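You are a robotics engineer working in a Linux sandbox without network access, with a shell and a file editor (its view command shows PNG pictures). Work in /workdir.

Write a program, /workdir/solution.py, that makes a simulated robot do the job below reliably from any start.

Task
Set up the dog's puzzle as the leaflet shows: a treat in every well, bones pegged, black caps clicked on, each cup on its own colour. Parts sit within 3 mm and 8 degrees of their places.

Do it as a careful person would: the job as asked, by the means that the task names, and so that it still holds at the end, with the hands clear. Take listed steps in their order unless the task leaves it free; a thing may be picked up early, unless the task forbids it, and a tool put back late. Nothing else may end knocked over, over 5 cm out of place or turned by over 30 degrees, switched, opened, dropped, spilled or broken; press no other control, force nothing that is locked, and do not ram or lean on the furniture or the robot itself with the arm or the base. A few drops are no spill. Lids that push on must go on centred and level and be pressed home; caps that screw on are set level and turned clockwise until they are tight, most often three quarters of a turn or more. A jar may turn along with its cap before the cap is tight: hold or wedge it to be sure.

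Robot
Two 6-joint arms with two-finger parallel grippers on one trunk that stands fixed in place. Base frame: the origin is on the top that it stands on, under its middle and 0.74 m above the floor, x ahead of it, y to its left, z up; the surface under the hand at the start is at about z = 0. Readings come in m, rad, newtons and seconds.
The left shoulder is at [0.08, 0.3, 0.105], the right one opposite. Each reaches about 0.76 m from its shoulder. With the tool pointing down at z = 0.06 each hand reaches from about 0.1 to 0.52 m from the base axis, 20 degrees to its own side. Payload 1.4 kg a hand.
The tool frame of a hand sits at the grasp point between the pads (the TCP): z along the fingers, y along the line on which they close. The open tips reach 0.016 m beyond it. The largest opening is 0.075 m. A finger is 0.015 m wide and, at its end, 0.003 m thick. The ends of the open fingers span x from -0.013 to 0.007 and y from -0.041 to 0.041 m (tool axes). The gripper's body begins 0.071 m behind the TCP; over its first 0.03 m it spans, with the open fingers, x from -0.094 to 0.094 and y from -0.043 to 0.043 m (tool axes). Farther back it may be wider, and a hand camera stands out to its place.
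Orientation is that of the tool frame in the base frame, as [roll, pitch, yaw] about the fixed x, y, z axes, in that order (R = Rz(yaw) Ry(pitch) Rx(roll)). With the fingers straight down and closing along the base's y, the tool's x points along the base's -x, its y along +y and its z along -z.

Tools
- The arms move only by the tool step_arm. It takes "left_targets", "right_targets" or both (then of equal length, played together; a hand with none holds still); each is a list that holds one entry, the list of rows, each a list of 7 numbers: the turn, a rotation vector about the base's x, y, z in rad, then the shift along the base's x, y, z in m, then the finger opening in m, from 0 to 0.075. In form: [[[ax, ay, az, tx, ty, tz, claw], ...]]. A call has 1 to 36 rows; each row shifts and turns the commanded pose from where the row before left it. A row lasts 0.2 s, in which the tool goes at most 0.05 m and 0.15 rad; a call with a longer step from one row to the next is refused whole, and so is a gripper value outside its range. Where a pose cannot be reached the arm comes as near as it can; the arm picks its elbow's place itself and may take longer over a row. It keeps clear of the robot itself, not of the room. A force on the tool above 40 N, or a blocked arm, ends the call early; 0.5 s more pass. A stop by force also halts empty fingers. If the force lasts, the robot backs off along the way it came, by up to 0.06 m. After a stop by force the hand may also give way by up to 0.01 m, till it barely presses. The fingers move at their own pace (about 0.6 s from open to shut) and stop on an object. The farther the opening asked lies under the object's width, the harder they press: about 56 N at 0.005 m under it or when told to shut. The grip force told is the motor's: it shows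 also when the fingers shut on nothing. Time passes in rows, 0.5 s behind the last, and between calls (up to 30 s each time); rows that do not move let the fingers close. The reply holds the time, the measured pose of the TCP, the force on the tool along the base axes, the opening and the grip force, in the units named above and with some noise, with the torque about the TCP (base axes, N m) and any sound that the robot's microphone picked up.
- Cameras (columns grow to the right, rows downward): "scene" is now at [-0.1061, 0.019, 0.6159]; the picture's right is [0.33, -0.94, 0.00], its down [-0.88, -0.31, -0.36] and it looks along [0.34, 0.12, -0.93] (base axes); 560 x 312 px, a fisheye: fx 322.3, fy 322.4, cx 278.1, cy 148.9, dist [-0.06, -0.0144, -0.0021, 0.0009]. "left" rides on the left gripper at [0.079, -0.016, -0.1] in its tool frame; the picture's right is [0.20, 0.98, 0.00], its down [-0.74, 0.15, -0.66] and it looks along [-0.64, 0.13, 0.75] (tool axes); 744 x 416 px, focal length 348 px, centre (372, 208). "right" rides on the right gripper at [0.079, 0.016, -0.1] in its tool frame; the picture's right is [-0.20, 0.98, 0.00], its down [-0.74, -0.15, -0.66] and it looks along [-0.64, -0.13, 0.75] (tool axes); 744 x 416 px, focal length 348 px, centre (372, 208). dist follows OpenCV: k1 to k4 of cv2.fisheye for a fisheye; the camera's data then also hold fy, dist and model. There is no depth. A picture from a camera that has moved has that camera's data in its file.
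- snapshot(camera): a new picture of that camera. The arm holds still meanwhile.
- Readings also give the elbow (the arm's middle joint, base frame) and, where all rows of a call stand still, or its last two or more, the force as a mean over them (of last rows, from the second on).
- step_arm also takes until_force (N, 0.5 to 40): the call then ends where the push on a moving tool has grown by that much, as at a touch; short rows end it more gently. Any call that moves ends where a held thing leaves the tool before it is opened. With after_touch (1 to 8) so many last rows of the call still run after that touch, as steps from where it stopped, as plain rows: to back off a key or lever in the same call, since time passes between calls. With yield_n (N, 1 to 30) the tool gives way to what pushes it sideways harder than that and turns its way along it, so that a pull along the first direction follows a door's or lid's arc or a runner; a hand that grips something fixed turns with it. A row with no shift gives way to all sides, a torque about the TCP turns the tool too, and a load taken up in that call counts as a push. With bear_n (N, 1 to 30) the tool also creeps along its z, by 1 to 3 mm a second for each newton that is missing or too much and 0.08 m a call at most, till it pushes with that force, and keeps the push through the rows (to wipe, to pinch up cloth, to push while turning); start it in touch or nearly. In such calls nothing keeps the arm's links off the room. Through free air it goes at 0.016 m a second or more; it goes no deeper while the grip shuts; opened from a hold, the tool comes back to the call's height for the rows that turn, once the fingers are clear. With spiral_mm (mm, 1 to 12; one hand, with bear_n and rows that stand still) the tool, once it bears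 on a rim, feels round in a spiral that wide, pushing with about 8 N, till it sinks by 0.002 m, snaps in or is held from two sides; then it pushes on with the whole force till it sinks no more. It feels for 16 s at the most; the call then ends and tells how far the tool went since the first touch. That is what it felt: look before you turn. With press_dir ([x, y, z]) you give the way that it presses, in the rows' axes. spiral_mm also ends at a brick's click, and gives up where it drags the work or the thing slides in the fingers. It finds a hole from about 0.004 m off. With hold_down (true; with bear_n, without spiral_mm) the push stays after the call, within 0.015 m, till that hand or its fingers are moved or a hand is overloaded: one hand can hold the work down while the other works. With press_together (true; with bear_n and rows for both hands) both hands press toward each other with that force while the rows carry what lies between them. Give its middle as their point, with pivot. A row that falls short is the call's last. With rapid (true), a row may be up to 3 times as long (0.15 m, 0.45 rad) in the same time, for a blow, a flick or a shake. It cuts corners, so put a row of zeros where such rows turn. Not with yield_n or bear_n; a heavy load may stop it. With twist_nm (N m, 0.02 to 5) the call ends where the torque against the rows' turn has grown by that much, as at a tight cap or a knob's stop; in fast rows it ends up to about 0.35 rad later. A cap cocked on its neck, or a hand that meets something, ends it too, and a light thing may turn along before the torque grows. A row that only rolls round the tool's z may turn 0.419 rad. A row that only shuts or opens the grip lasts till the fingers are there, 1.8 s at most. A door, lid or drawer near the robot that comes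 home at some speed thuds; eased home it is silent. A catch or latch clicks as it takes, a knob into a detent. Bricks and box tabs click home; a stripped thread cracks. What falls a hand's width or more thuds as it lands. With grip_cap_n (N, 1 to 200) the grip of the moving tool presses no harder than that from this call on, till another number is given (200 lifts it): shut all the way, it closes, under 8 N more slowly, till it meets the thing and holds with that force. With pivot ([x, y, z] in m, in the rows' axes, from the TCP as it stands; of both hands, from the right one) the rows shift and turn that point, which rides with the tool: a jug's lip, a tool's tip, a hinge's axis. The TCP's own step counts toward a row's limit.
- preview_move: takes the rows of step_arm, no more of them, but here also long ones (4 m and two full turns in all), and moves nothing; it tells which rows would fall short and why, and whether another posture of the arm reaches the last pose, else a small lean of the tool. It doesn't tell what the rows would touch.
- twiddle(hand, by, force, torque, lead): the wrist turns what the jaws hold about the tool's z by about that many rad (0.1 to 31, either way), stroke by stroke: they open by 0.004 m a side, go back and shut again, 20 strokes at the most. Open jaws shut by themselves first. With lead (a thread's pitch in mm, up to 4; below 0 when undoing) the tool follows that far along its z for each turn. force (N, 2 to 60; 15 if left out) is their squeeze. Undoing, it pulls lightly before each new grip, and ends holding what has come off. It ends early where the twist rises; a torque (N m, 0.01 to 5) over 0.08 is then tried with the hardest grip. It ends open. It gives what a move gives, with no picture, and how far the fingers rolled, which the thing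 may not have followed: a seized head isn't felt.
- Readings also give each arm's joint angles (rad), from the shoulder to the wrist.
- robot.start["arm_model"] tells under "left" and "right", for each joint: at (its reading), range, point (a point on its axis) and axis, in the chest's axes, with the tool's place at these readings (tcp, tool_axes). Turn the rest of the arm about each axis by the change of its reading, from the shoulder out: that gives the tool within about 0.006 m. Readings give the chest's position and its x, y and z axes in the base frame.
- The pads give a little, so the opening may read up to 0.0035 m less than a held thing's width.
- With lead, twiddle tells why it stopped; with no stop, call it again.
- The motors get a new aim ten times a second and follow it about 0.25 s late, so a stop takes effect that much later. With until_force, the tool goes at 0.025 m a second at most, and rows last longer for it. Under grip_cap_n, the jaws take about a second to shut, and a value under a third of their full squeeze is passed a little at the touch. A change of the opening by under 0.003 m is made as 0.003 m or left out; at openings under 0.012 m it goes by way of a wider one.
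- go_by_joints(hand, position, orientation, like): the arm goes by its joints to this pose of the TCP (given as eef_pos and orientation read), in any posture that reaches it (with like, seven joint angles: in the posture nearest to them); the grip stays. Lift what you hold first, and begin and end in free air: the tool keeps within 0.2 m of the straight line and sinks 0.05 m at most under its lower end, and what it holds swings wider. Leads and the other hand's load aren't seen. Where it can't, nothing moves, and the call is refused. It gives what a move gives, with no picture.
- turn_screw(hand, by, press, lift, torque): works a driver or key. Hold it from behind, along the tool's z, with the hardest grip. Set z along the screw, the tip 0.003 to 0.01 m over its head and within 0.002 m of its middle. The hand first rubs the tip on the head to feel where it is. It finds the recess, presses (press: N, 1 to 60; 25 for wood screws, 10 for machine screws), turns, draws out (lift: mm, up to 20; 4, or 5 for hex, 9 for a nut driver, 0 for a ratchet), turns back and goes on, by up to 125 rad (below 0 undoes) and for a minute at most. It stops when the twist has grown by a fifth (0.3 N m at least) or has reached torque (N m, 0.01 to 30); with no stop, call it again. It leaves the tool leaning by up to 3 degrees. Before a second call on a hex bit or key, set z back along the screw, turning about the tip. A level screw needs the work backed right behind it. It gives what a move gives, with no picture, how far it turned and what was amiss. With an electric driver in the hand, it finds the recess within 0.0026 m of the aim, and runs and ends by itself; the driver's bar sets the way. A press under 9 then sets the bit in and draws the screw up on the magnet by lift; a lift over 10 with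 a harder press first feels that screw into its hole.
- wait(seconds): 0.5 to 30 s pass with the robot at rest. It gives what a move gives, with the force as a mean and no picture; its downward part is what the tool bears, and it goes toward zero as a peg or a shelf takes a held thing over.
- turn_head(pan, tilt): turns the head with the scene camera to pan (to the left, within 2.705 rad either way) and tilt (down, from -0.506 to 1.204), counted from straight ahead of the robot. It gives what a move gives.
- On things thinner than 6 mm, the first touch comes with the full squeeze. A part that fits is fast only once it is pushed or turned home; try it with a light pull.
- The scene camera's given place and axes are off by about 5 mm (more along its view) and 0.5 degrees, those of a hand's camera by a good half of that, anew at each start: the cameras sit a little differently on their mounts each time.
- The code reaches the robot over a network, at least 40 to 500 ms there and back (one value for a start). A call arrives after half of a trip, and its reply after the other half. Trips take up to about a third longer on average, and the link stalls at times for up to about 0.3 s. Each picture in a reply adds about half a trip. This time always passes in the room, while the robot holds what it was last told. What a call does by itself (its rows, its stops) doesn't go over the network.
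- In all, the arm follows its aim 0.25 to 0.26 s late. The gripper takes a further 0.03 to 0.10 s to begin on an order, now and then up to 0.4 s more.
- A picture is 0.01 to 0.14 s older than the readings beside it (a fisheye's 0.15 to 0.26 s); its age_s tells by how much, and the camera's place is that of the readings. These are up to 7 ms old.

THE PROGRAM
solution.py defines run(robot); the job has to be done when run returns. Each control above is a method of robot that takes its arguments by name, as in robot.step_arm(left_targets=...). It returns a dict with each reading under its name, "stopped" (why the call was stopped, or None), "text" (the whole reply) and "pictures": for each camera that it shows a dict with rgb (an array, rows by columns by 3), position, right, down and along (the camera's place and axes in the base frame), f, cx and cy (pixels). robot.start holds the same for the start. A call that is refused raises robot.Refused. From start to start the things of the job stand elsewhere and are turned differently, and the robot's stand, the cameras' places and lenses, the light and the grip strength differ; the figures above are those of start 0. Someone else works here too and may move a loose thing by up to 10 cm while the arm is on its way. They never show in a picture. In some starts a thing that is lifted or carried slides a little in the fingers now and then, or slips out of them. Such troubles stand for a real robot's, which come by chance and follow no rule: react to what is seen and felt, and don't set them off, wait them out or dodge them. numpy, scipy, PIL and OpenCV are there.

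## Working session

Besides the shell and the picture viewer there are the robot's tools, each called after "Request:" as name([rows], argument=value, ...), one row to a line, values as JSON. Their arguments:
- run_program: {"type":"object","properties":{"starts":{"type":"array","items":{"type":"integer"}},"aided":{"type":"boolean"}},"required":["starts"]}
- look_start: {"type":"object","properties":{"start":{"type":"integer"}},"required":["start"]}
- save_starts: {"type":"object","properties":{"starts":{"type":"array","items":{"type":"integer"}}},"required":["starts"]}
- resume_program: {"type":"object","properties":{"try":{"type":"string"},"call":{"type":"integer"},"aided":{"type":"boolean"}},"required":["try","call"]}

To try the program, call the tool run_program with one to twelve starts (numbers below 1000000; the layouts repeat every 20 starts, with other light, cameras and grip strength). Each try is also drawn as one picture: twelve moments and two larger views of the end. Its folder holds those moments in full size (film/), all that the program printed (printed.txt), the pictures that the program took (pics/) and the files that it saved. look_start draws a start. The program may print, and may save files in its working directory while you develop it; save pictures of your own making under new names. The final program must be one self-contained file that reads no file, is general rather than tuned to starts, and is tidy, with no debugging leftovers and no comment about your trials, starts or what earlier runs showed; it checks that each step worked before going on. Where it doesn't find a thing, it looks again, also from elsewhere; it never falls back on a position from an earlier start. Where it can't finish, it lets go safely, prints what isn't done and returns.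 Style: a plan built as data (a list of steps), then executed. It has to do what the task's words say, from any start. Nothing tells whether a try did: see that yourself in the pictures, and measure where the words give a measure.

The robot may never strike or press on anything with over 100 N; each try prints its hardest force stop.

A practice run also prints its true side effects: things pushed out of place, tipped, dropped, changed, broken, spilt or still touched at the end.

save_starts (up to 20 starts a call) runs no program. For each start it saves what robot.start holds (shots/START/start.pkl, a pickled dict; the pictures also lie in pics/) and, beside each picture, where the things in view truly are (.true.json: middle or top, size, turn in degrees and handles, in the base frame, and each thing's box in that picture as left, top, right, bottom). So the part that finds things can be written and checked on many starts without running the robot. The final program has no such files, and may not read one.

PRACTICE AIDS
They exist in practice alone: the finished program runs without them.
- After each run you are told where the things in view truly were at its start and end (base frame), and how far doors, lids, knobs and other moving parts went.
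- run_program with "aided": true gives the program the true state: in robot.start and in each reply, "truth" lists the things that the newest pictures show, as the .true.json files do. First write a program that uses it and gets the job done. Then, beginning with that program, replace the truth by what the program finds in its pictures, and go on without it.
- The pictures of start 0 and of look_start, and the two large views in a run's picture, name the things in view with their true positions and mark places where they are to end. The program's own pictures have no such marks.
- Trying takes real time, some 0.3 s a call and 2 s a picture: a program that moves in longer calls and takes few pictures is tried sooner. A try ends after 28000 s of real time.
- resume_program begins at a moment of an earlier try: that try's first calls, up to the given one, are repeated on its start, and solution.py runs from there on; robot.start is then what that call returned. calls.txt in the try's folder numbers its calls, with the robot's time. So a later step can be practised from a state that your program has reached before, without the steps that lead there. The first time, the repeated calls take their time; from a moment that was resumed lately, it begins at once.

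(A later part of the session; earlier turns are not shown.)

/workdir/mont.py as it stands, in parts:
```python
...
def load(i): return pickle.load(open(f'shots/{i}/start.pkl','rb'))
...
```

View /workdir/runs/003_start0/film.png

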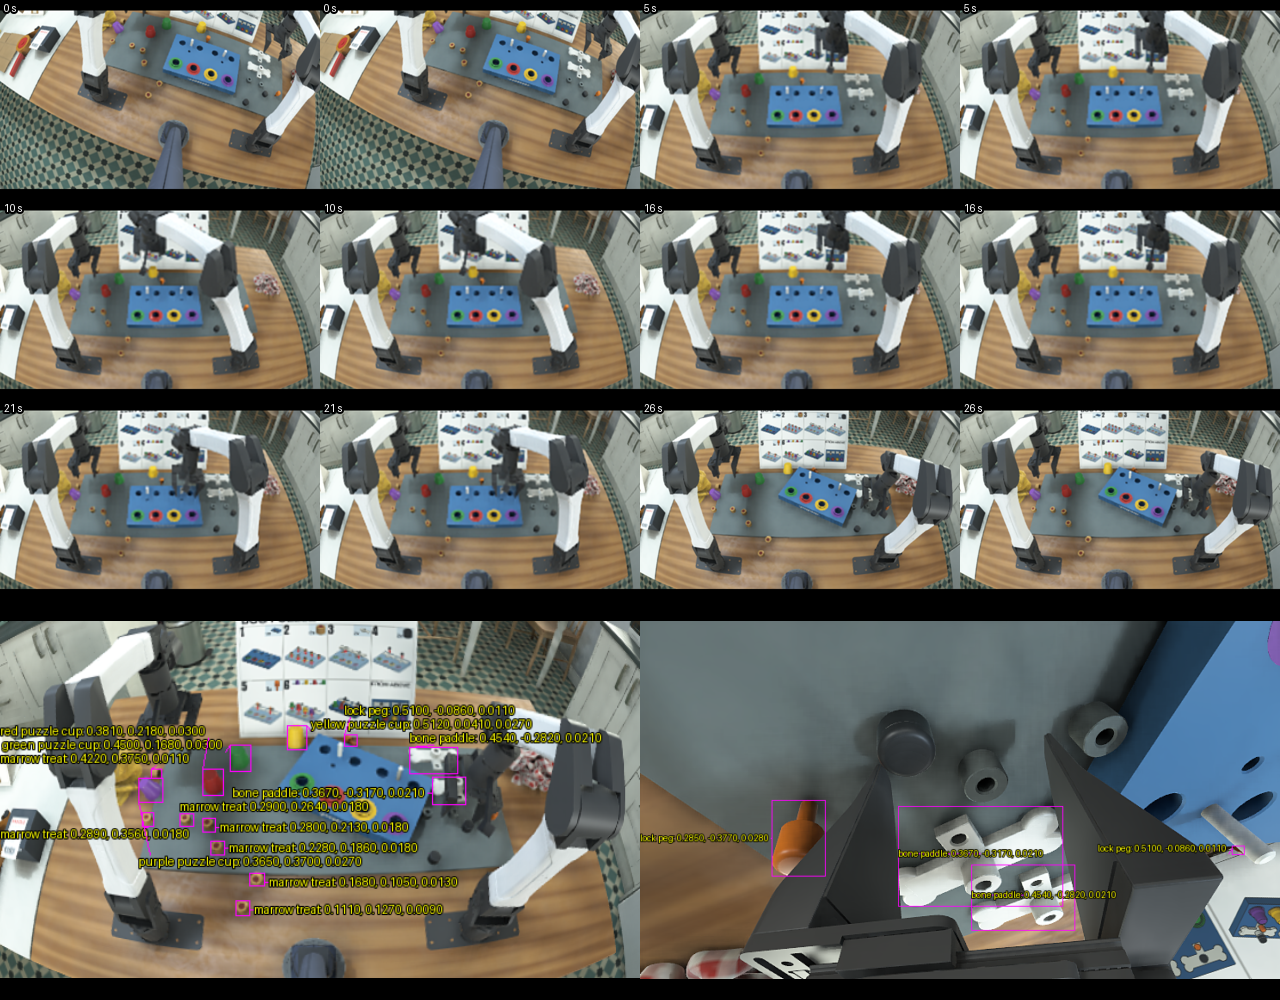

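```bash
cd /workdir; cat > show.py <<'E'
import sys,cv2,numpy as np,glob
# show.py out cols scale rot files...
out,cols,sc,rot=sys.argv[1],int(sys.argv[2]),float(sys.argv[3]),int(sys.argv[4])
ims=[]
for f in sys.argv[5:]:
    im=cv2.imread(f)
    if rot: im=im[::-1,::-1].copy()
    im=cv2.resize(im,None,fx=sc,fy=sc,interpolation=cv2.INTER_CUBIC if sc>1 else cv2.INTER_AREA)
    cv2.putText(im,f.split('/')[-1][:-4],(4,16),0,0.55,(0,255,255),1)
    ims.append(im)
H=max(i.shape[0] for i in ims);W=max(i.shape[1] for i in ims)
ims=[np.pad(i,((0,H-i.shape[0]),(0,W-i.shape[1]),(0,0))) for i in ims]
while len(ims)%cols: ims.append(np.zeros_like(ims[0]))
cv2.imwrite(out,np.vstack([np.hstack(ims[i:i+cols]) for i in range(0,len(ims),cols)]))
E
P=runs/003_start0/pics; python3 show.py v/a.png 2 1.3 1 $P/0{05,08,10,12,15,17}_right.png
```

```text
(no output)
```

View /workdir/v/a.png

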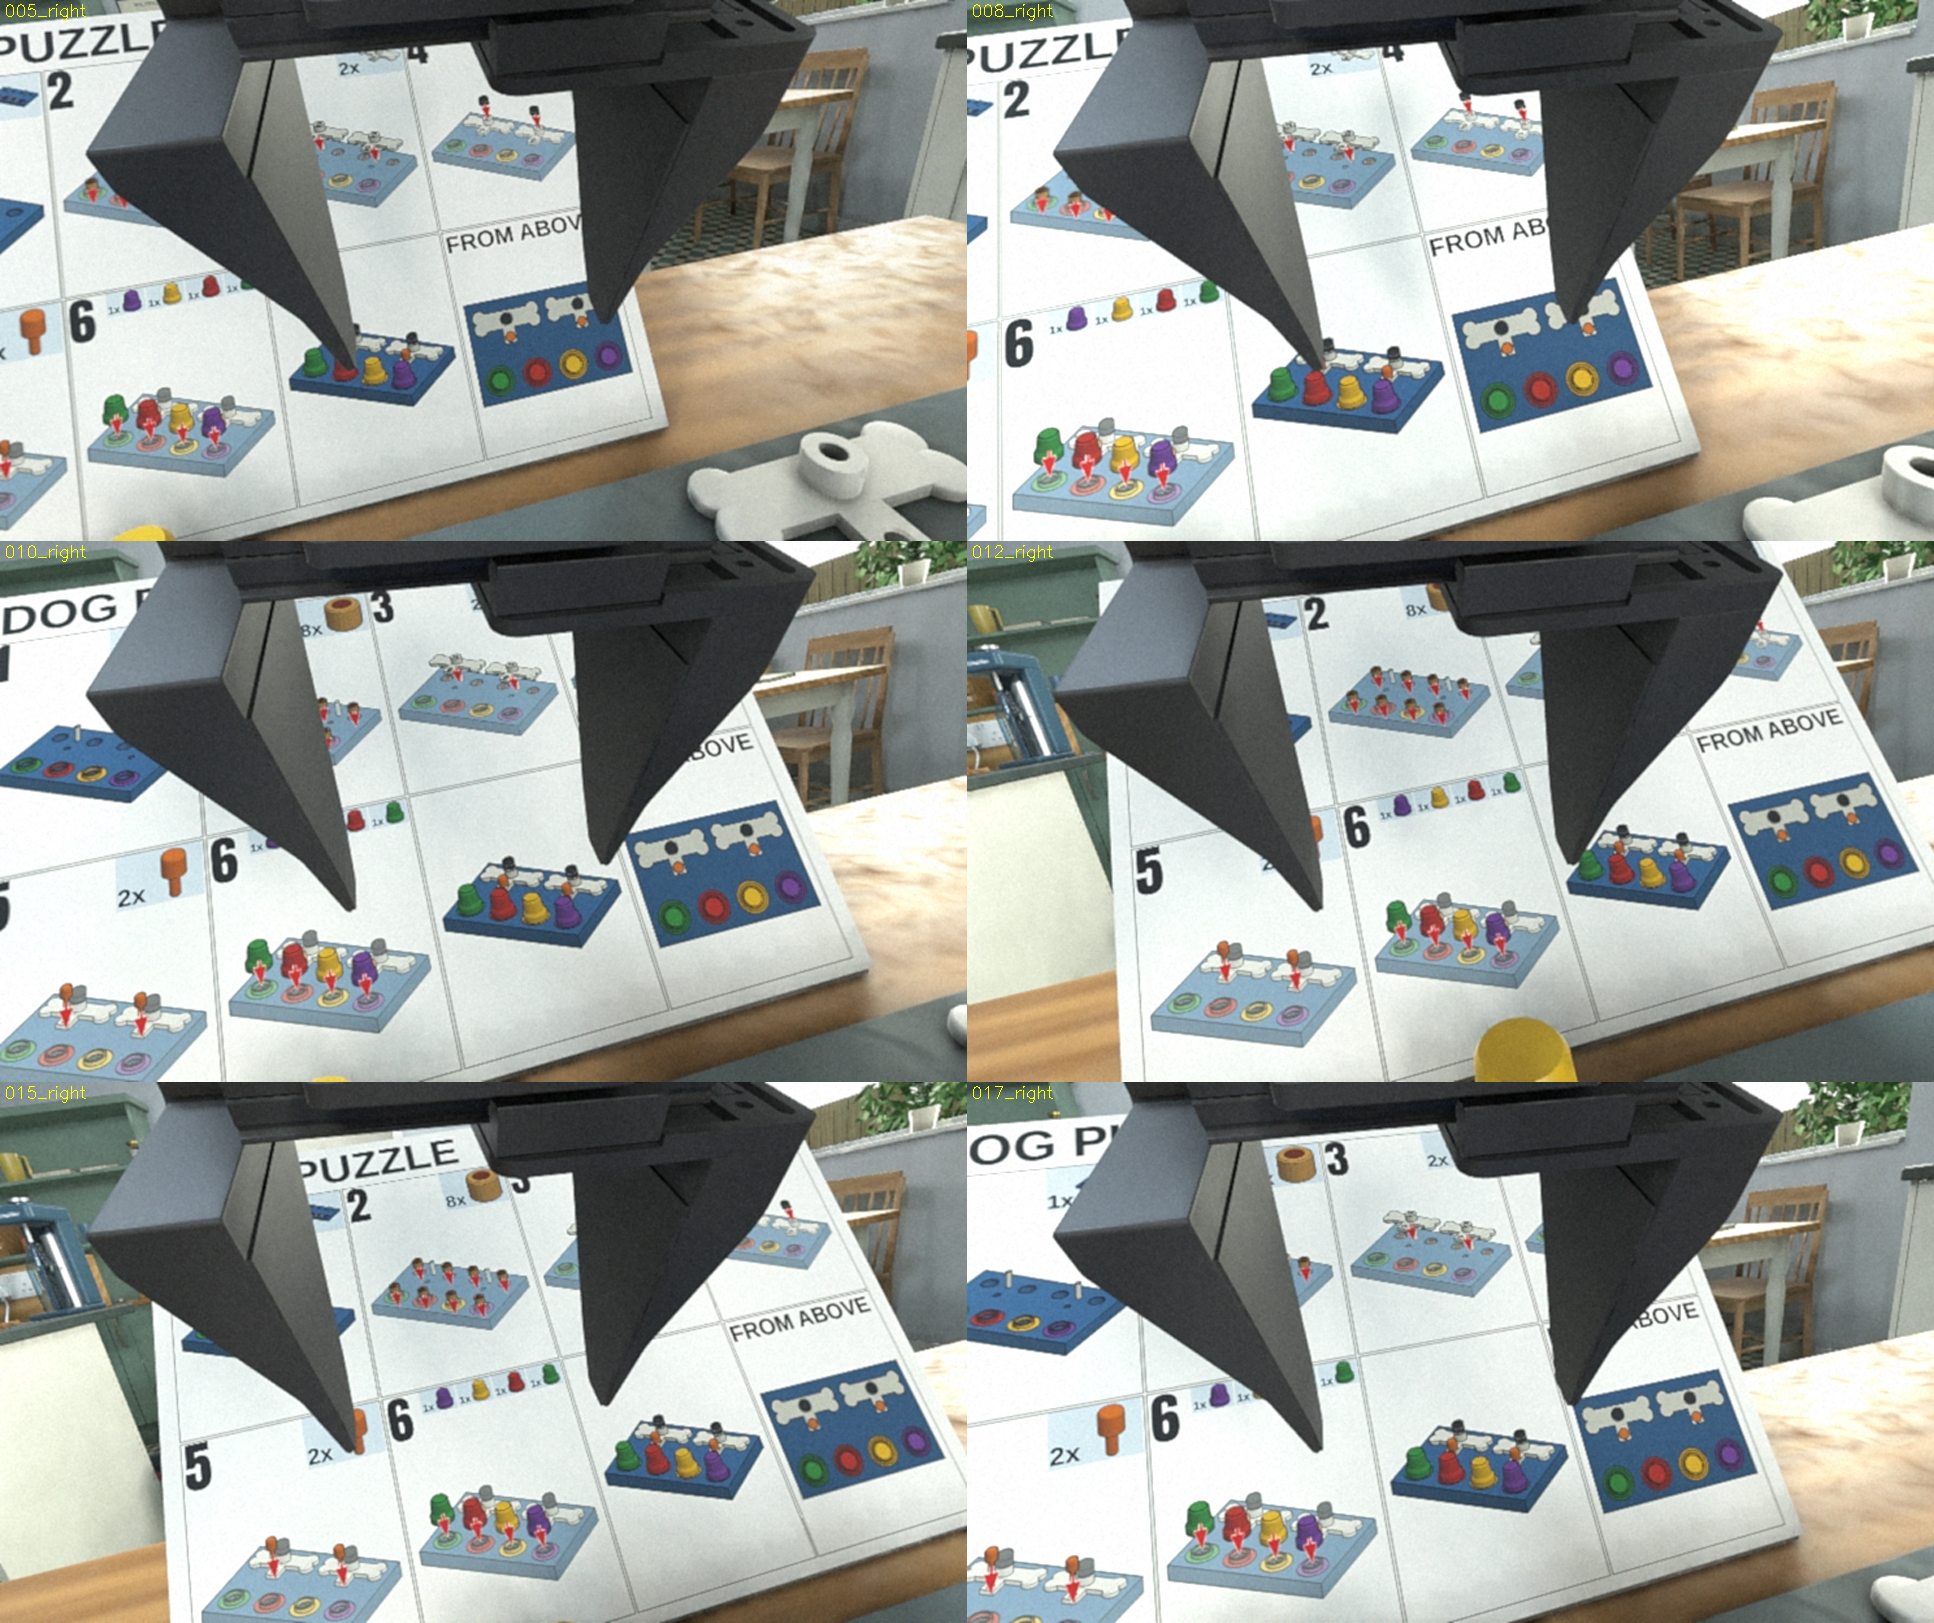

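```bash
cd /workdir; P=runs/003_start0/pics; python3 show.py v/a.png 2 1.3 1 $P/0{03,22,24,27,29,31}_right.png
```

```text
(no output)
```

View /workdir/v/a.png

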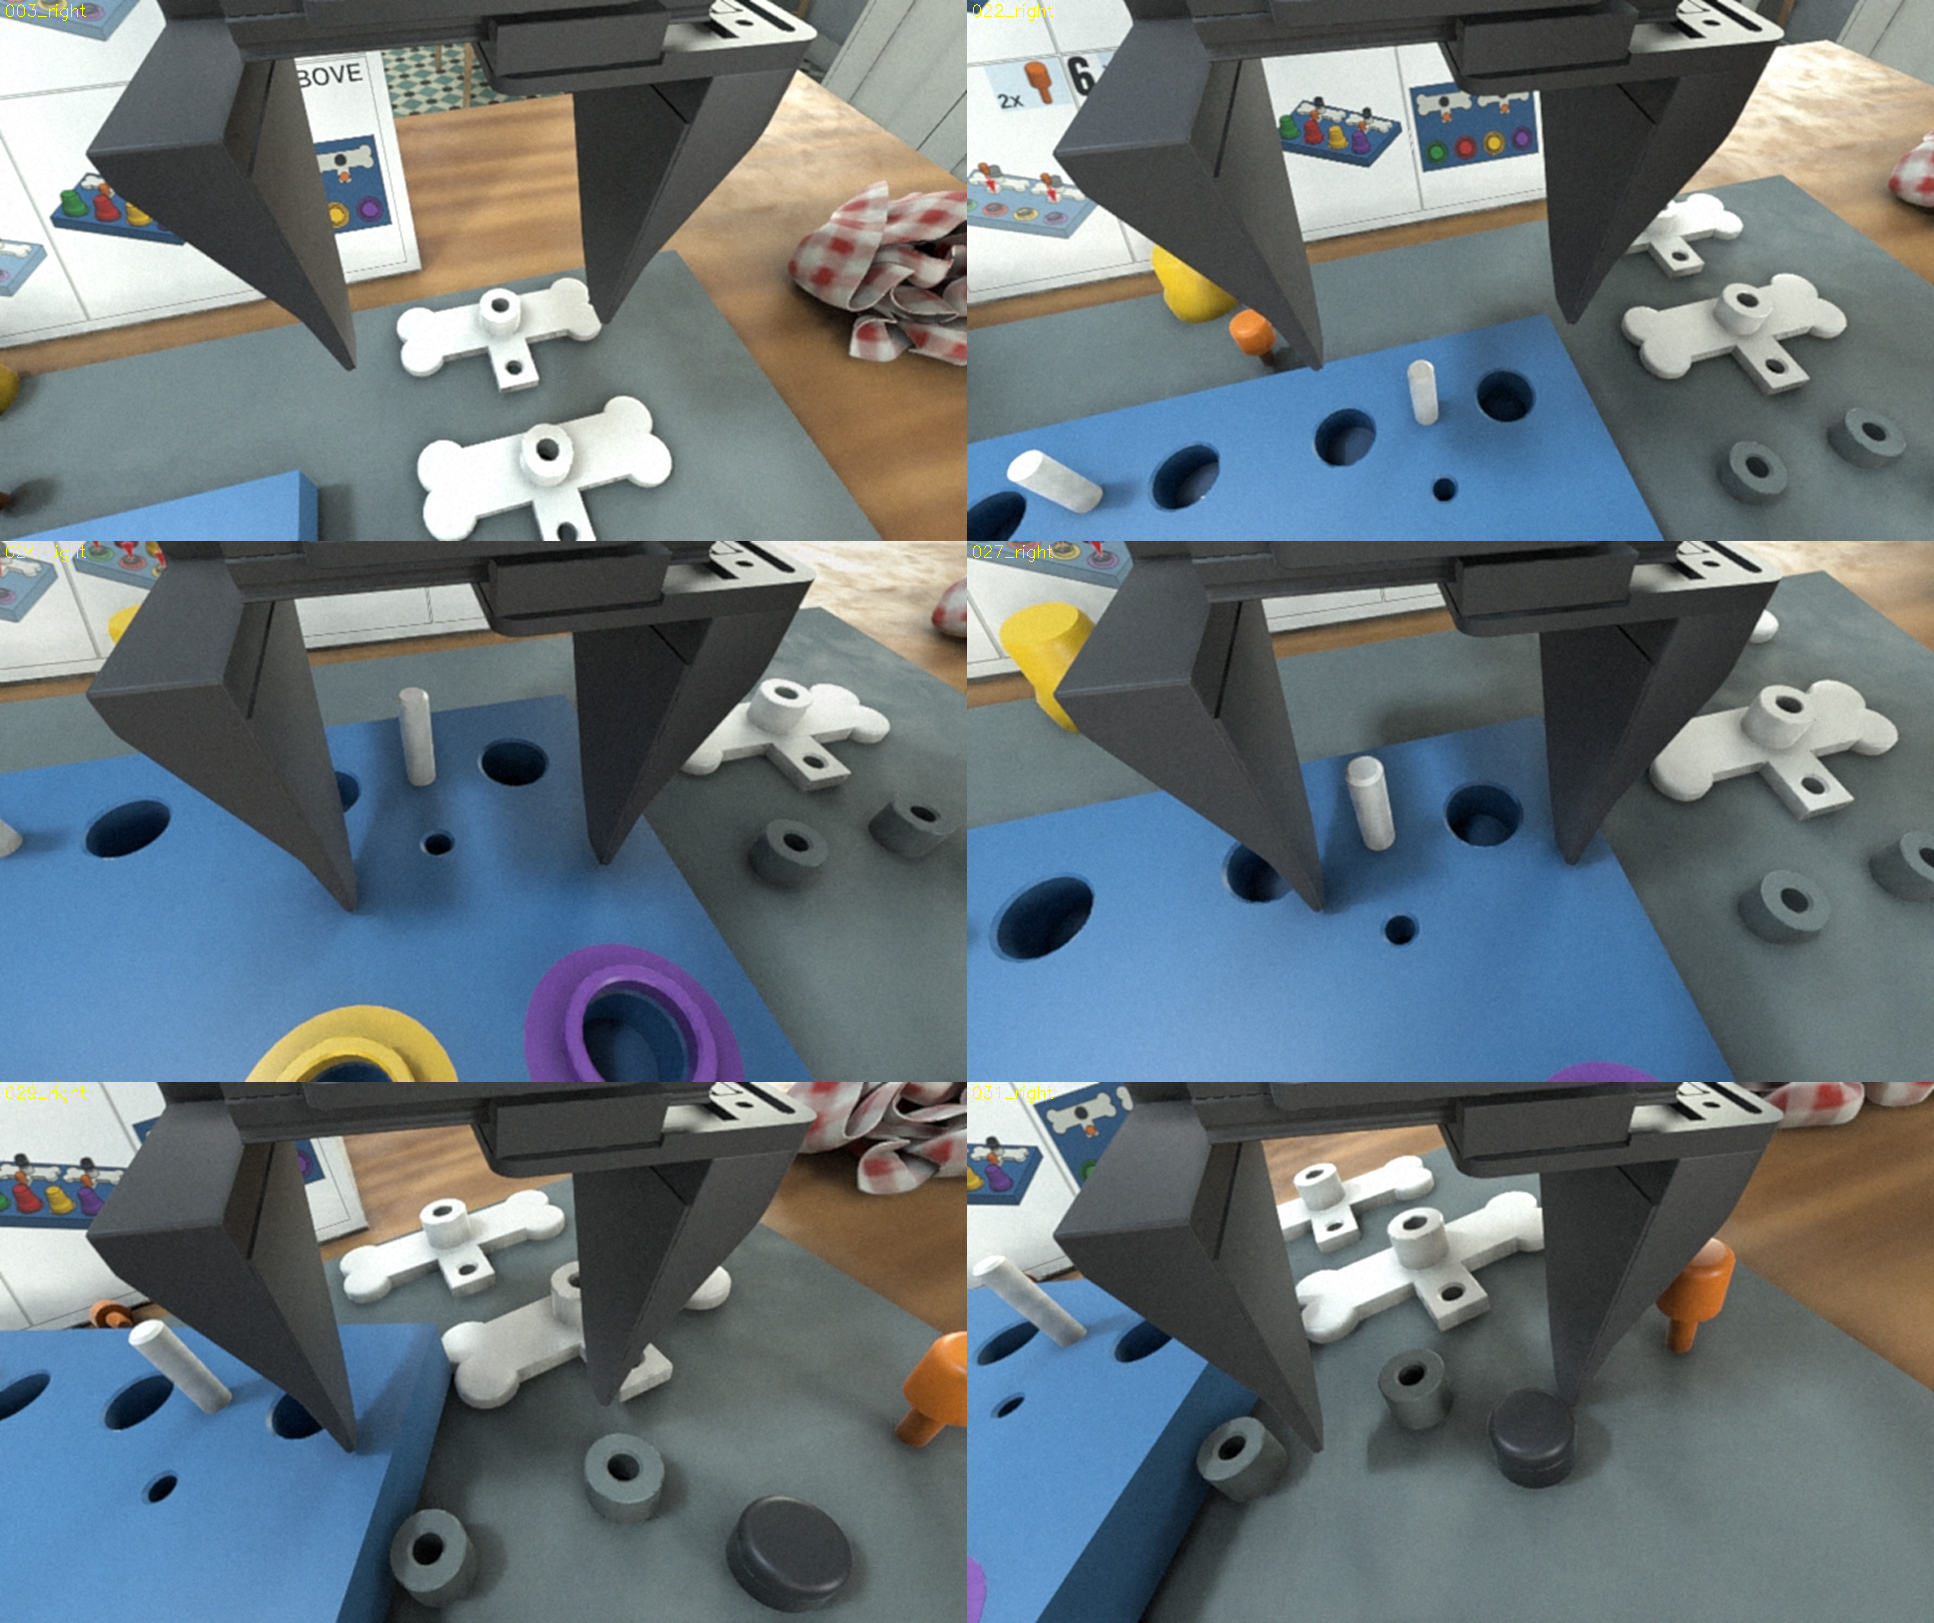

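```bash
cd /workdir; cat > k0.py <<'E'
import pickle,numpy as np
from scipy.spatial.transform import Rotation as Rot
np.set_printoptions(precision=4,suppress=True,linewidth=160)
def fk(m,q):
    R=np.eye(3);t=np.zeros(3);pts=[];axs=[]
    for i in range(7):
        if i==2: continue
        a=np.array(m['axis'][i]);a=a/np.linalg.norm(a);p=np.array(m['point'][i])
        pts.append(R@p+t);axs.append(R@a)
        Ri=Rot.from_rotvec(a*(q[i]-m['at'][i])).as_matrix()
        t=t+R@(p-Ri@p);R=R@Ri
    return R@np.array(m['tcp'])+t+[0,0,.105],R@np.array(m['tool_axes']).T,np.array(pts)+[0,0,.105],np.array(axs)
for i in (0,6,11):
  s=pickle.load(open(f'shots/{i}/start.pkl','rb'))
  for h in ('left','right'):
    p,R,pts,axs=fk(s['arm_model'][h],[0,0,0,np.pi/2,0,np.pi/2,0])
    if i==0 or h=='left':print(i,h,p,R.ravel(),'\n',np.hstack([pts,axs]))
s=pickle.load(open(f'shots/0/start.pkl','rb'))
L=pickle.load(open('runs/003_start0/log.pkl','rb'))
for r in L[1::2]:
    p,R,_,_=fk(s['arm_model']['right'],r['right_joint angles'])
    print((p-r['right_eef_pos'])*1000,np.degrees((Rot.from_matrix(R)*Rot.from_euler('xyz',r['right_orientation']).inv()).as_rotvec()),r['right_joint angles'],r['stopped'])
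for r in L:
    if r['pictures']: print([t['name'][-6:] for t in r['truth']['things']] if isinstance(r['truth'],dict) else [(t['name'],t['centre'],t['size'],t['yaw']) for t in r['truth'] if 'treat' not in t['name'] and 'cup' not in t['name']][-3:])
for r in L[-6::2]: print(r['text'].split('right_elbow')[1].split('chest pos')[0], r['text'].split('head pan')[1])
for i in range(20):
  s=pickle.load(open(f'shots/{i}/start.pkl','rb'))
  o=[]
  for h in ('left','right'):
    c=s['pictures'][h];R=Rot.from_euler('xyz',s[h+'_orientation']).as_matrix()
    o+=[R.T@(c['position']-s[h+'_eef_pos']),R.T@c['along'],c['f']]
  if i<6:print(i,*o,s['pictures']['scene']['f'])
E
python3 k0.py
```

```text
0 left [0.5653 0.3    0.3851] [ 0.0002  0.0002  1.      0.0001  1.     -0.0001 -1.      0.      0.0002] 
 [[ 0.06    0.3     0.0641  0.      0.     -1.    ]
 [ 0.08    0.3     0.105   0.0001  1.      0.    ]
 [ 0.0799  0.3     0.369   0.0001  1.     -0.    ]
 [ 0.325   0.3     0.4291  0.0001  1.      0.    ]
 [ 0.3989  0.3     0.4686 -0.0001  0.      1.    ]
 [ 0.4343  0.3     0.4291 -1.      0.0001 -0.0002]]
0 right [ 0.5652 -0.3     0.3851] [ 0.0001 -0.0001  1.     -0.      1.      0.     -1.     -0.0001  0.    ] 
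 [[ 0.06   -0.3     0.0641  0.      0.      1.    ]
 [ 0.08   -0.2999  0.105   0.      1.      0.    ]
 [ 0.0799 -0.2999  0.3691  0.      1.     -0.    ]
 [ 0.3249 -0.3     0.4291  0.      1.      0.    ]
 [ 0.3989 -0.3     0.4687  0.0001 -0.     -1.    ]
 [ 0.4342 -0.3     0.4291  1.      0.      0.    ]]
6 left [0.5653 0.3    0.385 ] [-0. -0.  1. -0.  1.  0. -1. -0. -0.] 
 [[ 0.06    0.3     0.0641  0.      0.     -1.    ]
 [ 0.08    0.3     0.105   0.      1.      0.    ]
 [ 0.0799  0.3     0.369   0.      1.      0.    ]
 [ 0.325   0.3     0.429   0.      1.     -0.    ]
 [ 0.3991  0.3     0.4685  0.0001  0.0001  1.    ]
 [ 0.4343  0.3     0.429  -1.     -0.      0.    ]]
11 left [0.5653 0.3    0.3851] [-0.0001  0.      1.     -0.0001  1.      0.     -1.     -0.     -0.0001] 
 [[ 0.06    0.3     0.0641  0.      0.     -1.    ]
 [ 0.08    0.3     0.105   0.0001  1.      0.    ]
 [ 0.0799  0.3     0.369   0.0001  1.      0.    ]
 [ 0.325   0.2999  0.429   0.0001  1.      0.    ]
 [ 0.399   0.3     0.4685  0.0001 -0.      1.    ]
 [ 0.4343  0.3     0.4291 -1.     -0.      0.0001]]
[ 0.058  -0.1804 -0.1511] [ 0.1054 -0.0038 -0.1504] [0.12, 0.452, 0.0, 1.201, 1.511, 1.555, 0.105] None
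[ 0.1705 -0.3394 -0.0238] [-0.0098 -0.0384  0.0811] [0.433, 0.384, 0.0, 1.299, 1.056, 1.731, 0.37] None
[-0.1372 -0.1581  0.2332] [-0.0419  0.065   0.018 ] [0.429, 0.382, 0.0, 1.419, 0.824, 1.775, 0.37] None
[ 0.1475 -0.3021  0.4187] [ 0.028  -0.0198 -0.0869] [0.578, 0.524, 0.0, 1.204, 0.862, 1.845, 0.475] None
[-0.1105 -0.0691 -0.0932] [-0.0247  0.0396  0.0226] [0.714, 0.824, 0.0, 0.691, 1.098, 1.911, 0.602] None
[ 0.2105  0.2979 -0.313 ] [ 0.0208 -0.0452  0.0243] [0.717, 0.958, 0.0, 0.311, 1.361, 1.925, 0.616] None
[ 0.0988  0.0422 -0.4054] [-0.0301  0.0191 -0.0741] [0.579, 0.583, 0.0, 1.047, 1.025, 1.892, 0.513] None
[-0.3676  0.281  -0.1767] [0.0531 0.1062 0.0471] [0.412, 0.398, 0.0, 1.316, 0.908, 1.815, 0.374] None
[-0.2342  0.4861  0.3721] [ 0.1043 -0.0624  0.1067] [0.531, 0.398, 0.0, 1.333, 1.361, 1.585, 0.52] None
[ 0.1465 -0.0579  0.2098] [ 0.0396 -0.0354 -0.0168] [0.578, 0.356, 0.0, 1.681, 1.162, 1.574, 0.576] None
[0.1338 0.5096 0.0333] [ 0.0755 -0.124   0.0555] [0.468, 0.538, 0.0, 1.452, 1.279, 1.487, 0.501] None
[-0.0022 -0.124   0.2152] [ 0.0329 -0.0181 -0.1241] [0.024, 0.145, 0.0, 1.976, 0.942, 1.41, 0.106] stopped in row 5 (right hand): the force on the tool passed its limit at 40 N (the readings are from after the stop); the commanded pose is now the measured one
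[-0.0106 -0.3819  0.099 ] [-0.0497  0.0534 -0.0487] [-0.14, 0.023, 0.0, 2.183, 0.883, 1.372, -0.023] None
[('lock peg', [0.426, -0.021, 0.028], [0.018, 0.018, 0.038], 149.0), ('bone paddle', [0.37, -0.28, 0.021], [0.123, 0.066, 0.024], -90.0), ('lock peg', [0.286, -0.375, 0.028], [0.018, 0.018, 0.038], -60.0)]
[('lock peg', [0.426, -0.021, 0.028], [0.018, 0.018, 0.038], 149.0), ('bone paddle', [0.37, -0.28, 0.021], [0.123, 0.066, 0.024], -90.0), ('lock peg', [0.286, -0.375, 0.028], [0.018, 0.018, 0.038], -60.0)]
[('lock peg', [0.426, -0.021, 0.028], [0.018, 0.018, 0.038], 149.0), ('bone paddle', [0.37, -0.28, 0.021], [0.123, 0.066, 0.024], -90.0), ('lock peg', [0.286, -0.375, 0.028], [0.018, 0.018, 0.038], -60.0)]
[('lock peg', [0.426, -0.021, 0.028], [0.018, 0.018, 0.038], 149.0), ('bone paddle', [0.37, -0.28, 0.021], [0.123, 0.066, 0.024], -90.0), ('lock peg', [0.286, -0.375, 0.028], [0.018, 0.018, 0.038], -60.0)]
[('lock peg', [0.426, -0.021, 0.028], [0.018, 0.018, 0.038], 149.0), ('bone paddle', [0.37, -0.28, 0.021], [0.123, 0.066, 0.024], -90.0), ('lock peg', [0.286, -0.375, 0.028], [0.018, 0.018, 0.038], -60.0)]
[('lock peg', [0.426, -0.021, 0.028], [0.018, 0.018, 0.038], 149.0), ('bone paddle', [0.37, -0.28, 0.021], [0.123, 0.066, 0.024], -90.0), ('lock peg', [0.286, -0.375, 0.028], [0.018, 0.018, 0.038], -60.0)]
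[('lock peg', [0.426, -0.021, 0.028], [0.018, 0.018, 0.038], 149.0), ('bone paddle', [0.37, -0.28, 0.021], [0.123, 0.066, 0.024], -90.0), ('lock peg', [0.286, -0.375, 0.028], [0.018, 0.018, 0.038], -60.0)]
[('lock peg', [0.426, -0.021, 0.028], [0.018, 0.018, 0.038], 149.0), ('bone paddle', [0.37, -0.28, 0.021], [0.123, 0.066, 0.024], -90.0), ('lock peg', [0.286, -0.375, 0.028], [0.018, 0.018, 0.038], -60.0)]
[('lock peg', [0.426, -0.021, 0.028], [0.018, 0.018, 0.038], 149.0), ('bone paddle', [0.37, -0.28, 0.021], [0.123, 0.066, 0.024], -90.0), ('lock peg', [0.286, -0.375, 0.028], [0.018, 0.018, 0.038], -60.0)]
[('lock peg', [0.426, -0.021, 0.028], [0.018, 0.018, 0.038], 149.0), ('bone paddle', [0.37, -0.28, 0.021], [0.123, 0.066, 0.024], -90.0), ('lock peg', [0.286, -0.375, 0.028], [0.018, 0.018, 0.038], -60.0)]
[('lock peg', [0.426, -0.021, 0.028], [0.018, 0.018, 0.038], 149.0), ('bone paddle', [0.37, -0.28, 0.021], [0.123, 0.066, 0.024], -90.0), ('lock peg', [0.286, -0.375, 0.028], [0.018, 0.018, 0.038], -60.0)]
[('lock peg', [0.51, -0.086, 0.011], [0.018, 0.018, 0.038], -57.0), ('bone paddle', [0.367, -0.317, 0.021], [0.123, 0.066, 0.024], -86.0), ('lock peg', [0.285, -0.377, 0.028], [0.018, 0.018, 0.038], -60.0)]
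[('lock peg', [0.51, -0.086, 0.011], [0.018, 0.018, 0.038], -57.0), ('bone paddle', [0.367, -0.317, 0.021], [0.123, 0.066, 0.024], -86.0), ('lock peg', [0.285, -0.377, 0.028], [0.018, 0.018, 0.038], -60.0)]
: [0.199, -0.2299, 0.332]
right joints allow a turn about the tool's z of: [1.571, -2.618]
 , tilt: [-0.002, 0.949]
: [0.1179, -0.299, 0.3659]
right joints allow a turn about the tool's z of: [1.92, -2.269]
 , tilt: [-0.002, 0.949]
stops so far: 1, the hardest at 40 N
stopped in row 5 (right hand): the force on the tool passed its limit at 40 N (the readings are from after the stop); the commanded pose is now the measured one
: [0.0859, -0.3039, 0.369]
right joints allow a turn about the tool's z of: [2.269, -2.094]
 , tilt: [-0.002, 0.949]
stops so far: 1, the hardest at 40 N
0 [ 0.0777 -0.0147 -0.0999] [-0.6432  0.133   0.754 ] 348.3 [ 0.0778  0.0158 -0.0994] [-0.643  -0.1317  0.7545] 348.3 322.3
1 [ 0.078  -0.0181 -0.1001] [-0.642   0.1342  0.7549] 348.3 [ 0.0795  0.0157 -0.0997] [-0.6427 -0.133   0.7544] 348.3 322.3
2 [ 0.077  -0.0164 -0.0999] [-0.6435  0.1339  0.7536] 348.3 [ 0.0784  0.0152 -0.1   ] [-0.6425 -0.1319  0.7549] 348.3 322.3
3 [ 0.0793 -0.0151 -0.1001] [-0.6438  0.1333  0.7535] 348.3 [ 0.078   0.0171 -0.1   ] [-0.6438 -0.133   0.7536] 348.3 322.3
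4 [ 0.0788 -0.0179 -0.1002] [-0.643   0.1312  0.7546] 348.3 [ 0.0797  0.016  -0.0996] [-0.642  -0.1346  0.7548] 348.3 322.3
5 [ 0.0769 -0.0154 -0.1001] [-0.6426  0.1336  0.7545] 348.3 [ 0.0775  0.0156 -0.0998] [-0.6424 -0.1345  0.7545] 348.3 322.3
```

```bash
cd /workdir; cat > kin.py <<'E'
import numpy as np
from scipy.spatial.transform import Rotation as Rot
SIDE={'left':1.0,'right':-1.0}
DOWN=np.diag([-1.0,1.0,-1.0])
def rot(v): return Rot.from_rotvec(v).as_matrix()
def rotvec(R): return Rot.from_matrix(R).as_rotvec()
def Rz(a): return rot([0,0,a])
def Ry(a): return rot([0,a,0])
def Rx(a): return rot([a,0,0])
def tool(yaw,lean=0.0): return Rz(yaw)@Ry(-lean)@DOWN
UPPER,FORE,BEND,WRIST=0.264,np.hypot(0.245,0.06),np.arctan2(0.06,0.245),0.074
GRASP=np.array([0.044,0,0.1663])
LO=np.array([-2.583,-1.536,0.035,-1.536,0.035,-2.059]);HI=np.array([3.019,2.059,3.054,1.536,3.107,2.059])
def fk(hand,q,frames=False):
    s=SIDE[hand]
    R=Rz(-s*q[0]);p=np.array([0.06,0.3*s,0.105]);F=[(p,R[:,2]*-s)]
    p=p+R@[0.02,0,0];R=R@Ry(q[1]);F.append((p,R[:,1]))
    p=p+R@[0,0,UPPER];R=R@Ry(q[2]-np.pi/2);F.append((p,R[:,1]))
    p=p+R@[0.245,0,0.06];R=R@Ry(q[3]);F.append((p,R[:,1]))
    p=p+R@[WRIST,0,0];R=R@Rz(s*(q[4]-np.pi/2));F.append((p,R[:,2]*s))
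    R=R@Rx(-s*q[5]);F.append((p,R[:,0]*-s))
    R=R@Ry(np.pi/2)
    return (p+R@GRASP,R,F) if frames else (p+R@GRASP,R)
def ik(hand,p,R):
    s=SIDE[hand]
    w=p-R@GRASP-[0.06,0.3*s,0.105]
    a=np.arctan2(w[1],w[0]);L=Rz(-a)@R
    z=L[:,2];pitch=np.arctan2(-z[2],z[0]);side=np.arcsin(z[1])
    r=np.hypot(w[0],w[1])-0.02-WRIST*np.cos(pitch);h=w[2]+WRIST*np.sin(pitch)
    c=(r*r+h*h-UPPER**2-FORE**2)/(2*UPPER*FORE)
    if abs(c)>=1: return None
    e=np.arccos(c)
    q2=np.arctan2(r,h)-np.arctan2(FORE*np.sin(e),UPPER+FORE*np.cos(e))
    q3=e+BEND
    q4=pitch-(q2+q3-np.pi/2)
    M=(Ry(pitch)@Rz(side)).T@L@Ry(-np.pi/2)
    return np.array([-s*a,q2,q3,q4,np.pi/2+s*side,-s*np.arctan2(M[2,1],M[1,1])])
def margin(hand,p,R):
    q=ik(hand,p,R)
    if q is None: return -1
    return min((q-LO).min(),(HI-q).min(),q[2]-BEND-0.15)
def joints(r,h): return np.delete(r[h+'_joint angles'],2)
def pose(r,h): return np.array(r[h+'_eef_pos']), Rot.from_euler('xyz',r[h+'_orientation']).as_matrix()
E
cat > k1.py <<'E'
from kin import *
import pickle
np.set_printoptions(precision=3,suppress=True,linewidth=160)
L=pickle.load(open('runs/003_start0/log.pkl','rb'))
for r in L[2::4]:
  for h in SIDE:
    q=joints(r,h);p,R=fk(h,q);P,Q=pose(r,h)
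    print((p-P)*1000,np.degrees(rotvec(R@Q.T)),ik(h,P,Q)-q)
for r in L:
    if r['pictures']:
        c=r['pictures']['right'];P,Q=pose(r,'right');print(Q.T@(c['position']-P)*1000,Q.T@c['along'],c['age_s'])
for lean in (0,5,10,15,20,30):
    o=[]
    for rad in np.arange(0.08,0.62,0.04):
        zs=[z for z in np.arange(0,0.3,0.002) if margin('right',np.array([0.06+rad,-0.3,z]),tool(0,np.radians(lean)))>0.02]
        o.append('%.2f:%s'%(rad,'%d-%d'%(zs[0]*1000,zs[-1]*1000) if zs else '-'))
    print(lean,*o)
E
python3 k1.py
```

```text
Traceback (most recent call last):
  File "/workdir/k1.py", line 7, in <module>
    q=joints(r,h);p,R=fk(h,q);P,Q=pose(r,h)
  File "/workdir/kin.py", line 42, in joints
    def joints(r,h): return np.delete(r[h+'_joint angles'],2)
                                      ~^^^^^^^^^^^^^^^^^^^
KeyError: 'left_joint angles'
```

```bash
cd /workdir; python3 -c "
import pickle
L=pickle.load(open('runs/003_start0/log.pkl','rb'))
print(L[2].keys(),L[2]['text']);print(L[2]['pictures']['right'].keys())"
sed -i 's/L\[2::4\]/L[1::4]/; s/^for r in L:$/for r0,r in zip(L,L[1:]):/; s/P,Q=pose(r,.right.);print/P,Q=pose(r0,"right");print/' k1.py; python3 k1.py
```

```text
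dict_keys(['stopped', 'text', 'taken', 'truth', 'pictures']) taken
dict_keys(['position', 'right', 'down', 'along', 'f', 'cx', 'cy', 'age_s', 'rgb'])
[-0.242  0.259 -0.592] [-0.003  0.097  0.138] [ 0.001 -0.001 -0.002  0.001  0.    -0.001]
[ 0.099 -0.178 -0.198] [ 0.101 -0.002 -0.152] [ 0.002  0.    -0.001  0.001  0.002 -0.001]
[-0.242  0.259 -0.592] [-0.003  0.097  0.138] [ 0.001 -0.001 -0.002  0.001  0.    -0.001]
[-0.105 -0.141  0.18 ] [-0.044  0.066  0.015] [ 0.    -0.001  0.002 -0.003  0.     0.   ]
[-0.242  0.159 -0.592] [-0.003  0.097  0.138] [ 0.001 -0.001 -0.002  0.001  0.    -0.002]
[-0.11  -0.062 -0.139] [-0.026  0.04   0.02 ] [ 0.    -0.     0.    -0.001  0.     0.   ]
[-0.242  0.259 -0.592] [-0.003  0.097  0.138] [ 0.001 -0.001 -0.002  0.001  0.    -0.001]
[ 0.117  0.059 -0.454] [-0.032  0.02  -0.076] [-0.    -0.001  0.001 -0.    -0.001 -0.001]
[-0.242  0.159 -0.592] [-0.003  0.097  0.138] [ 0.001 -0.001 -0.002  0.001  0.    -0.002]
[-0.187  0.508  0.324] [ 0.1   -0.061  0.105] [-0.001  0.001 -0.     0.001  0.001  0.001]
[-0.242  0.159 -0.492] [-0.003  0.097  0.138] [ 0.001 -0.001 -0.001  0.     0.    -0.002]
[ 0.175  0.524 -0.028] [ 0.071 -0.123  0.054] [-0.001  0.001 -0.     0.002  0.    -0.   ]
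[-0.256 -0.317 -0.492] [-0.003  0.097  0.023] [-0.001 -0.001 -0.001  0.     0.    -0.001]
[ 0.047 -0.397  0.05 ] [-0.053  0.057 -0.051] [ 0.001 -0.001  0.001 -0.001 -0.001  0.   ]
[  78.67    16.908 -100.352] [-0.637 -0.138  0.758] 0.017
[ 74.332  17.81  -95.719] [-0.663 -0.146  0.735] 0.035
[ 74.261  17.325 -96.079] [-0.661 -0.13   0.739] 0.043
[  79.564   15.642 -100.009] [-0.636 -0.151  0.757] 0.042
[  81.652   12.717 -101.516] [-0.628 -0.15   0.764] 0.017
[ 80.237  15.045 -97.145] [-0.636 -0.136  0.76 ] 0.025
[ 78.736  15.861 -97.422] [-0.643 -0.127  0.755] 0.026
[ 77.356  15.612 -98.237] [-0.648 -0.113  0.753] 0.028
[  79.587   16.702 -101.449] [-0.629 -0.138  0.765] 0.025
[ 73.767  19.168 -96.961] [-0.663 -0.123  0.738] 0.044
[ 76.517  14.544 -99.898] [-0.646 -0.127  0.752] 0.019
[ 77.537  18.208 -99.573] [-0.642 -0.136  0.754] 0.019
[ 78.854  13.662 -99.704] [-0.645 -0.121  0.754] 0.028
0 0.08:0-132 0.12:0-152 0.16:0-166 0.20:0-174 0.24:0-174 0.28:0-168 0.32:0-156 0.36:0-136 0.40:0-106 0.44:0-62 0.48:- 0.52:- 0.56:- 0.60:-
5 0.08:0-138 0.12:0-164 0.16:0-180 0.20:0-190 0.24:0-192 0.28:0-190 0.32:0-180 0.36:0-164 0.40:0-138 0.44:0-102 0.48:0-38 0.52:- 0.56:- 0.60:-
10 0.08:0-146 0.12:0-176 0.16:0-196 0.20:0-206 0.24:0-212 0.28:0-212 0.32:0-204 0.36:0-190 0.40:0-168 0.44:0-136 0.48:0-86 0.52:- 0.56:- 0.60:-
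15 0.08:0-156 0.12:0-188 0.16:0-210 0.20:0-224 0.24:0-232 0.28:0-234 0.32:0-228 0.36:0-216 0.40:0-198 0.44:0-170 0.48:0-126 0.52:0-44 0.56:- 0.60:-
20 0.08:0-166 0.12:0-204 0.16:0-228 0.20:0-244 0.24:0-252 0.28:0-256 0.32:0-252 0.36:0-242 0.40:0-226 0.44:0-200 0.48:0-162 0.52:0-94 0.56:- 0.60:-
30 0.08:0-194 0.12:0-238 0.16:0-266 0.20:0-286 0.24:0-296 0.28:0-298 0.32:0-298 0.36:0-294 0.40:0-280 0.44:0-258 0.48:0-222 0.52:0-174 0.56:0-108 0.60:0-2
```

```bash
cd /workdir; cat > solution.py <<'E'
import sys;sys.path.insert(0,'/workdir')
from kin import *
import pickle
np.set_printoptions(precision=2,suppress=True,linewidth=160)
def run(robot):
    st=robot.start
    cmd={h:pose(st,h) for h in SIDE}
    log=[]
    def show(tag,h,r):
        q,Q=pose(r,h);p,R=cmd[h]
        qc=ik(h,p,R)
        print(tag,'t=%.1f'%r['time'],'err',(q-p)*1000,np.degrees(rotvec(Q@R.T)),'dq',(joints(r,h)-qc)*1000,'F',r[h+'_force'],r['stopped'] or '')
        if 'short' in r['text']: print('SHORT');raise SystemExit
    def move(h,p,R,g=0.075,n=None,still=0,tag='move',**k):
        p0,R0=cmd[h]; p=np.array(p,float)
        rv=rotvec(R@R0.T); d=p-p0
        n=n or int(max(1,np.ceil(np.linalg.norm(d)/0.03),np.ceil(np.linalg.norm(rv)/0.12)))
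        for t in np.linspace(0,1,n+1): assert margin(h,p0+t*d,rot(rv*t)@R0)>0.01,(p,t)
        r=robot.step_arm(**{h+'_targets':[[[*(rv/n),*(d/n),g]]*n+[[0]*6+[g]]*still]},**k)
        cmd[h]=(p,R)
        show(tag,h,r)
        return r
    h='right'
    r=move(h,[0.3,-0.2,0.12],tool(0.3))
    for i in range(4): show('wait',h,robot.wait(seconds=0.5))
    for i in range(3): move(h,*cmd[h],tag='zero')
    for ax in range(3):
        for s in (1,1,1,1,1,1,-1,-1,-1,-1,-1,-1):
            move(h,cmd[h][0]+np.eye(3)[ax]*0.001*s,cmd[h][1],still=2,tag='s%d%+d'%(ax,s))
    for ax in range(3):
        for s in (1,1,-1,-1):
            move(h,cmd[h][0]+np.eye(3)[ax]*0.01*s,cmd[h][1],still=2,tag='b%d%+d'%(ax,s))
    show('wait',h,robot.wait(seconds=5))
    print(r['text'])
E
```

```text
(no output)
```

Request:
run_program(starts=[0])

```text
start 0: the program ran to its end; ended at 85 s after 57 calls; force stops 0; side effects: none; picture: runs/004_start0/film.png
truly, at the start (base frame, m): marrow treat middle [0.111, 0.127, 0.009], turned 135.0 degrees; marrow treat middle [0.168, 0.105, 0.013], turned -76.0 degrees; marrow treat middle [0.228, 0.188, 0.018], turned -128.0 degrees; marrow treat middle [0.28, 0.215, 0.018], turned 166.0 degrees; marrow treat middle [0.515, 0.297, 0.011], turned 96.0 degrees; marrow treat middle [0.289, 0.358, 0.018], turned -173.0 degrees; marrow treat middle [0.422, 0.375, 0.011], turned 178.0 degrees; marrow treat middle [0.29, 0.266, 0.018], turned -47.0 degrees; green puzzle cup middle [0.45, 0.17, 0.03], turned -90.0 degrees; red puzzle cup middle [0.381, 0.22, 0.03], turned 21.0 degrees; yellow puzzle cup middle [0.488, 0.018, 0.03], turned 1.0 degrees; purple puzzle cup middle [0.365, 0.371, 0.027], turned 114.0 degrees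; bone paddle middle [0.455, -0.28, 0.021], turned -90.0 degrees; lock peg middle [0.426, -0.021, 0.028], turned 149.0 degrees; bone paddle middle [0.37, -0.28, 0.021], turned -90.0 degrees; lock peg middle [0.286, -0.375, 0.028], turned -60.0 degrees
truly, at the end (base frame, m): marrow treat middle [0.111, 0.127, 0.009], turned 135.0 degrees; marrow treat middle [0.168, 0.105, 0.013], turned -76.0 degrees; marrow treat middle [0.228, 0.188, 0.018], turned -128.0 degrees; marrow treat middle [0.28, 0.215, 0.018], turned 166.0 degrees; marrow treat middle [0.515, 0.297, 0.011], turned 96.0 degrees; marrow treat middle [0.289, 0.358, 0.018], turned -173.0 degrees; marrow treat middle [0.422, 0.375, 0.011], turned 178.0 degrees; marrow treat middle [0.29, 0.266, 0.018], turned -47.0 degrees; green puzzle cup middle [0.45, 0.17, 0.03], turned -90.0 degrees; red puzzle cup middle [0.381, 0.22, 0.03], turned 21.0 degrees; yellow puzzle cup middle [0.488, 0.018, 0.03], turned 1.0 degrees; purple puzzle cup middle [0.365, 0.371, 0.027], turned 114.0 degrees; bone paddle middle [0.455, -0.28, 0.021], turned -90.0 degrees; lock peg middle [0.426, -0.021, 0.028], turned 149.0 degrees; bone paddle middle [0.37, -0.28, 0.021], turned -90.0 degrees; lock peg middle [0.286, -0.375, 0.028], turned -60.0 degrees
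8  -3.74  4.35 -8.8   5.92] F [1.1, 0.3, 0.0] 
s2-1 t=61.7 err [-0.9  2.7 -0.7] [ 0.27  0.8  -0.08] dq [ 4.92 12.7  -7.6   7.3  -8.8   5.92] F [1.1, 1.3, -0.6] 
b0+1 t=63.1 err [-7.4  2.6 -0.4] [ 0.3   0.69 -0.03] dq [ 10.79 -14.76  18.98   3.2   -8.8   10.79] F [-3.2, -1.1, -2.0] 
b0+1 t=64.5 err [-6.5  2.8 -0.8] [ 0.39  0.42 -0.02] dq [  9.98 -15.59  21.29  -3.28  -8.8    9.98] F [-3.8, -0.2, -2.6] 
b0-1 t=66.0 err [ 1.7  2.9 -1.6] [0.32 0.64 0.2 ] dq [  2.79  19.24 -14.02   3.2   -8.8   -1.21] F [2.9, 0.3, 0.8] 
b0-1 t=67.4 err [ 1.3 -0.3 -2.3] [0.11 1.11 0.2 ] dq [ -6.08  20.7  -10.6    7.3   -8.8  -11.08] F [3.8, 1.0, 1.9] 
b1+1 t=68.8 err [-1.8 -2.3 -2.5] [0.11 1.11 0.2 ] dq [ -8.26   6.01   6.05   5.35  -8.8  -13.26] F [0.9, -0.9, 0.2] 
b1+1 t=70.2 err [-5.2 -4.4 -2. ] [0.04 1.15 0.09] dq [ -9.66  -9.75  22.16   3.    -8.8  -13.66] F [-1.2, -1.6, -2.2] 
b1-1 t=71.7 err [-4.3  3.7 -2.2] [0.13 1.06 0.03] dq [10.74  6.01  6.05  5.35 -8.8  10.74] F [-0.5, 0.8, 0.4] 
b1-1 t=73.1 err [-0.4  4.3 -2.2] [ 0.13  1.06 -0.08] dq [  7.92  19.7  -10.6    7.3   -8.8    9.92] F [2.1, 1.8, 0.4] 
b2+1 t=74.5 err [-2.9  3.  -9.5] [-0.22  1.61  0.03] dq [  7.92  19.97  21.74 -13.31  -8.8    7.92] F [-0.5, 1.2, -1.8] 
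b2+1 t=76.0 err [-2.9  2.9 -9.6] [-0.22  1.61  0.03] dq [  7.92  18.72  22.82 -13.14  -8.8    7.92] F [-1.0, 0.3, -1.7] 
b2-1 t=77.4 err [-1.1  3.6 -1.6] [ 0.01  1.26 -0.08] dq [  7.92  19.97 -11.26  10.69  -8.8    7.92] F [3.6, 1.4, 1.4] 
b2-1 t=78.8 err [-1.1  3.6 -1.5] [ 0.01  1.26 -0.08] dq [  7.92  19.7  -12.6   12.3   -8.8    7.92] F [2.2, 2.5, 1.7] 
wait t=84.7 err [-1.3  3.3 -1.6] [ 0.01  1.26 -0.08] dq [  5.92  17.7  -10.6   12.3   -8.8    7.92] F [2.6, 1.0, 1.5] 
time: 1.8
left_eef_pos: [0.398, 0.2927, 0.1134]
left_orientation: [-3.124, -0.008, -3.138]
left_force: [0.3, -0.8, -0.1]
left_torque: [-0.02, 0.03, 0.0]
left_finger_gap: 0.075
left_finger_force: 0.0
left_joint angles: [0.01, 0.438, 0.0, 1.339, 1.374, 1.553, 0.016]
left_elbow: [0.1921, 0.2989, 0.344]
right_eef_pos: [0.2996, -0.2005, 0.1182]
right_orientation: [3.128, -0.021, -2.832]
right_force: [2.9, 1.6, 1.0]
right_torque: [0.02, 0.03, 0.0]
right_finger_gap: 0.075
right_finger_force: 0.0
right_joint angles: [0.374, 0.136, 0.0, 1.71, 1.314, 1.557, 0.065]
right_elbow: [0.1119, -0.2801, 0.3669]
right joints allow a turn about the tool's z of: [2.094, -2.269]
chest position: [0.0, -0.0001, 0.105]
chest axes: [[1.0, 0.0, 0.0], [0.0, 1.0, 0.0], [0.0, 0.0, 1.0]]
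head pan, tilt: [0.339, 1.201]
```

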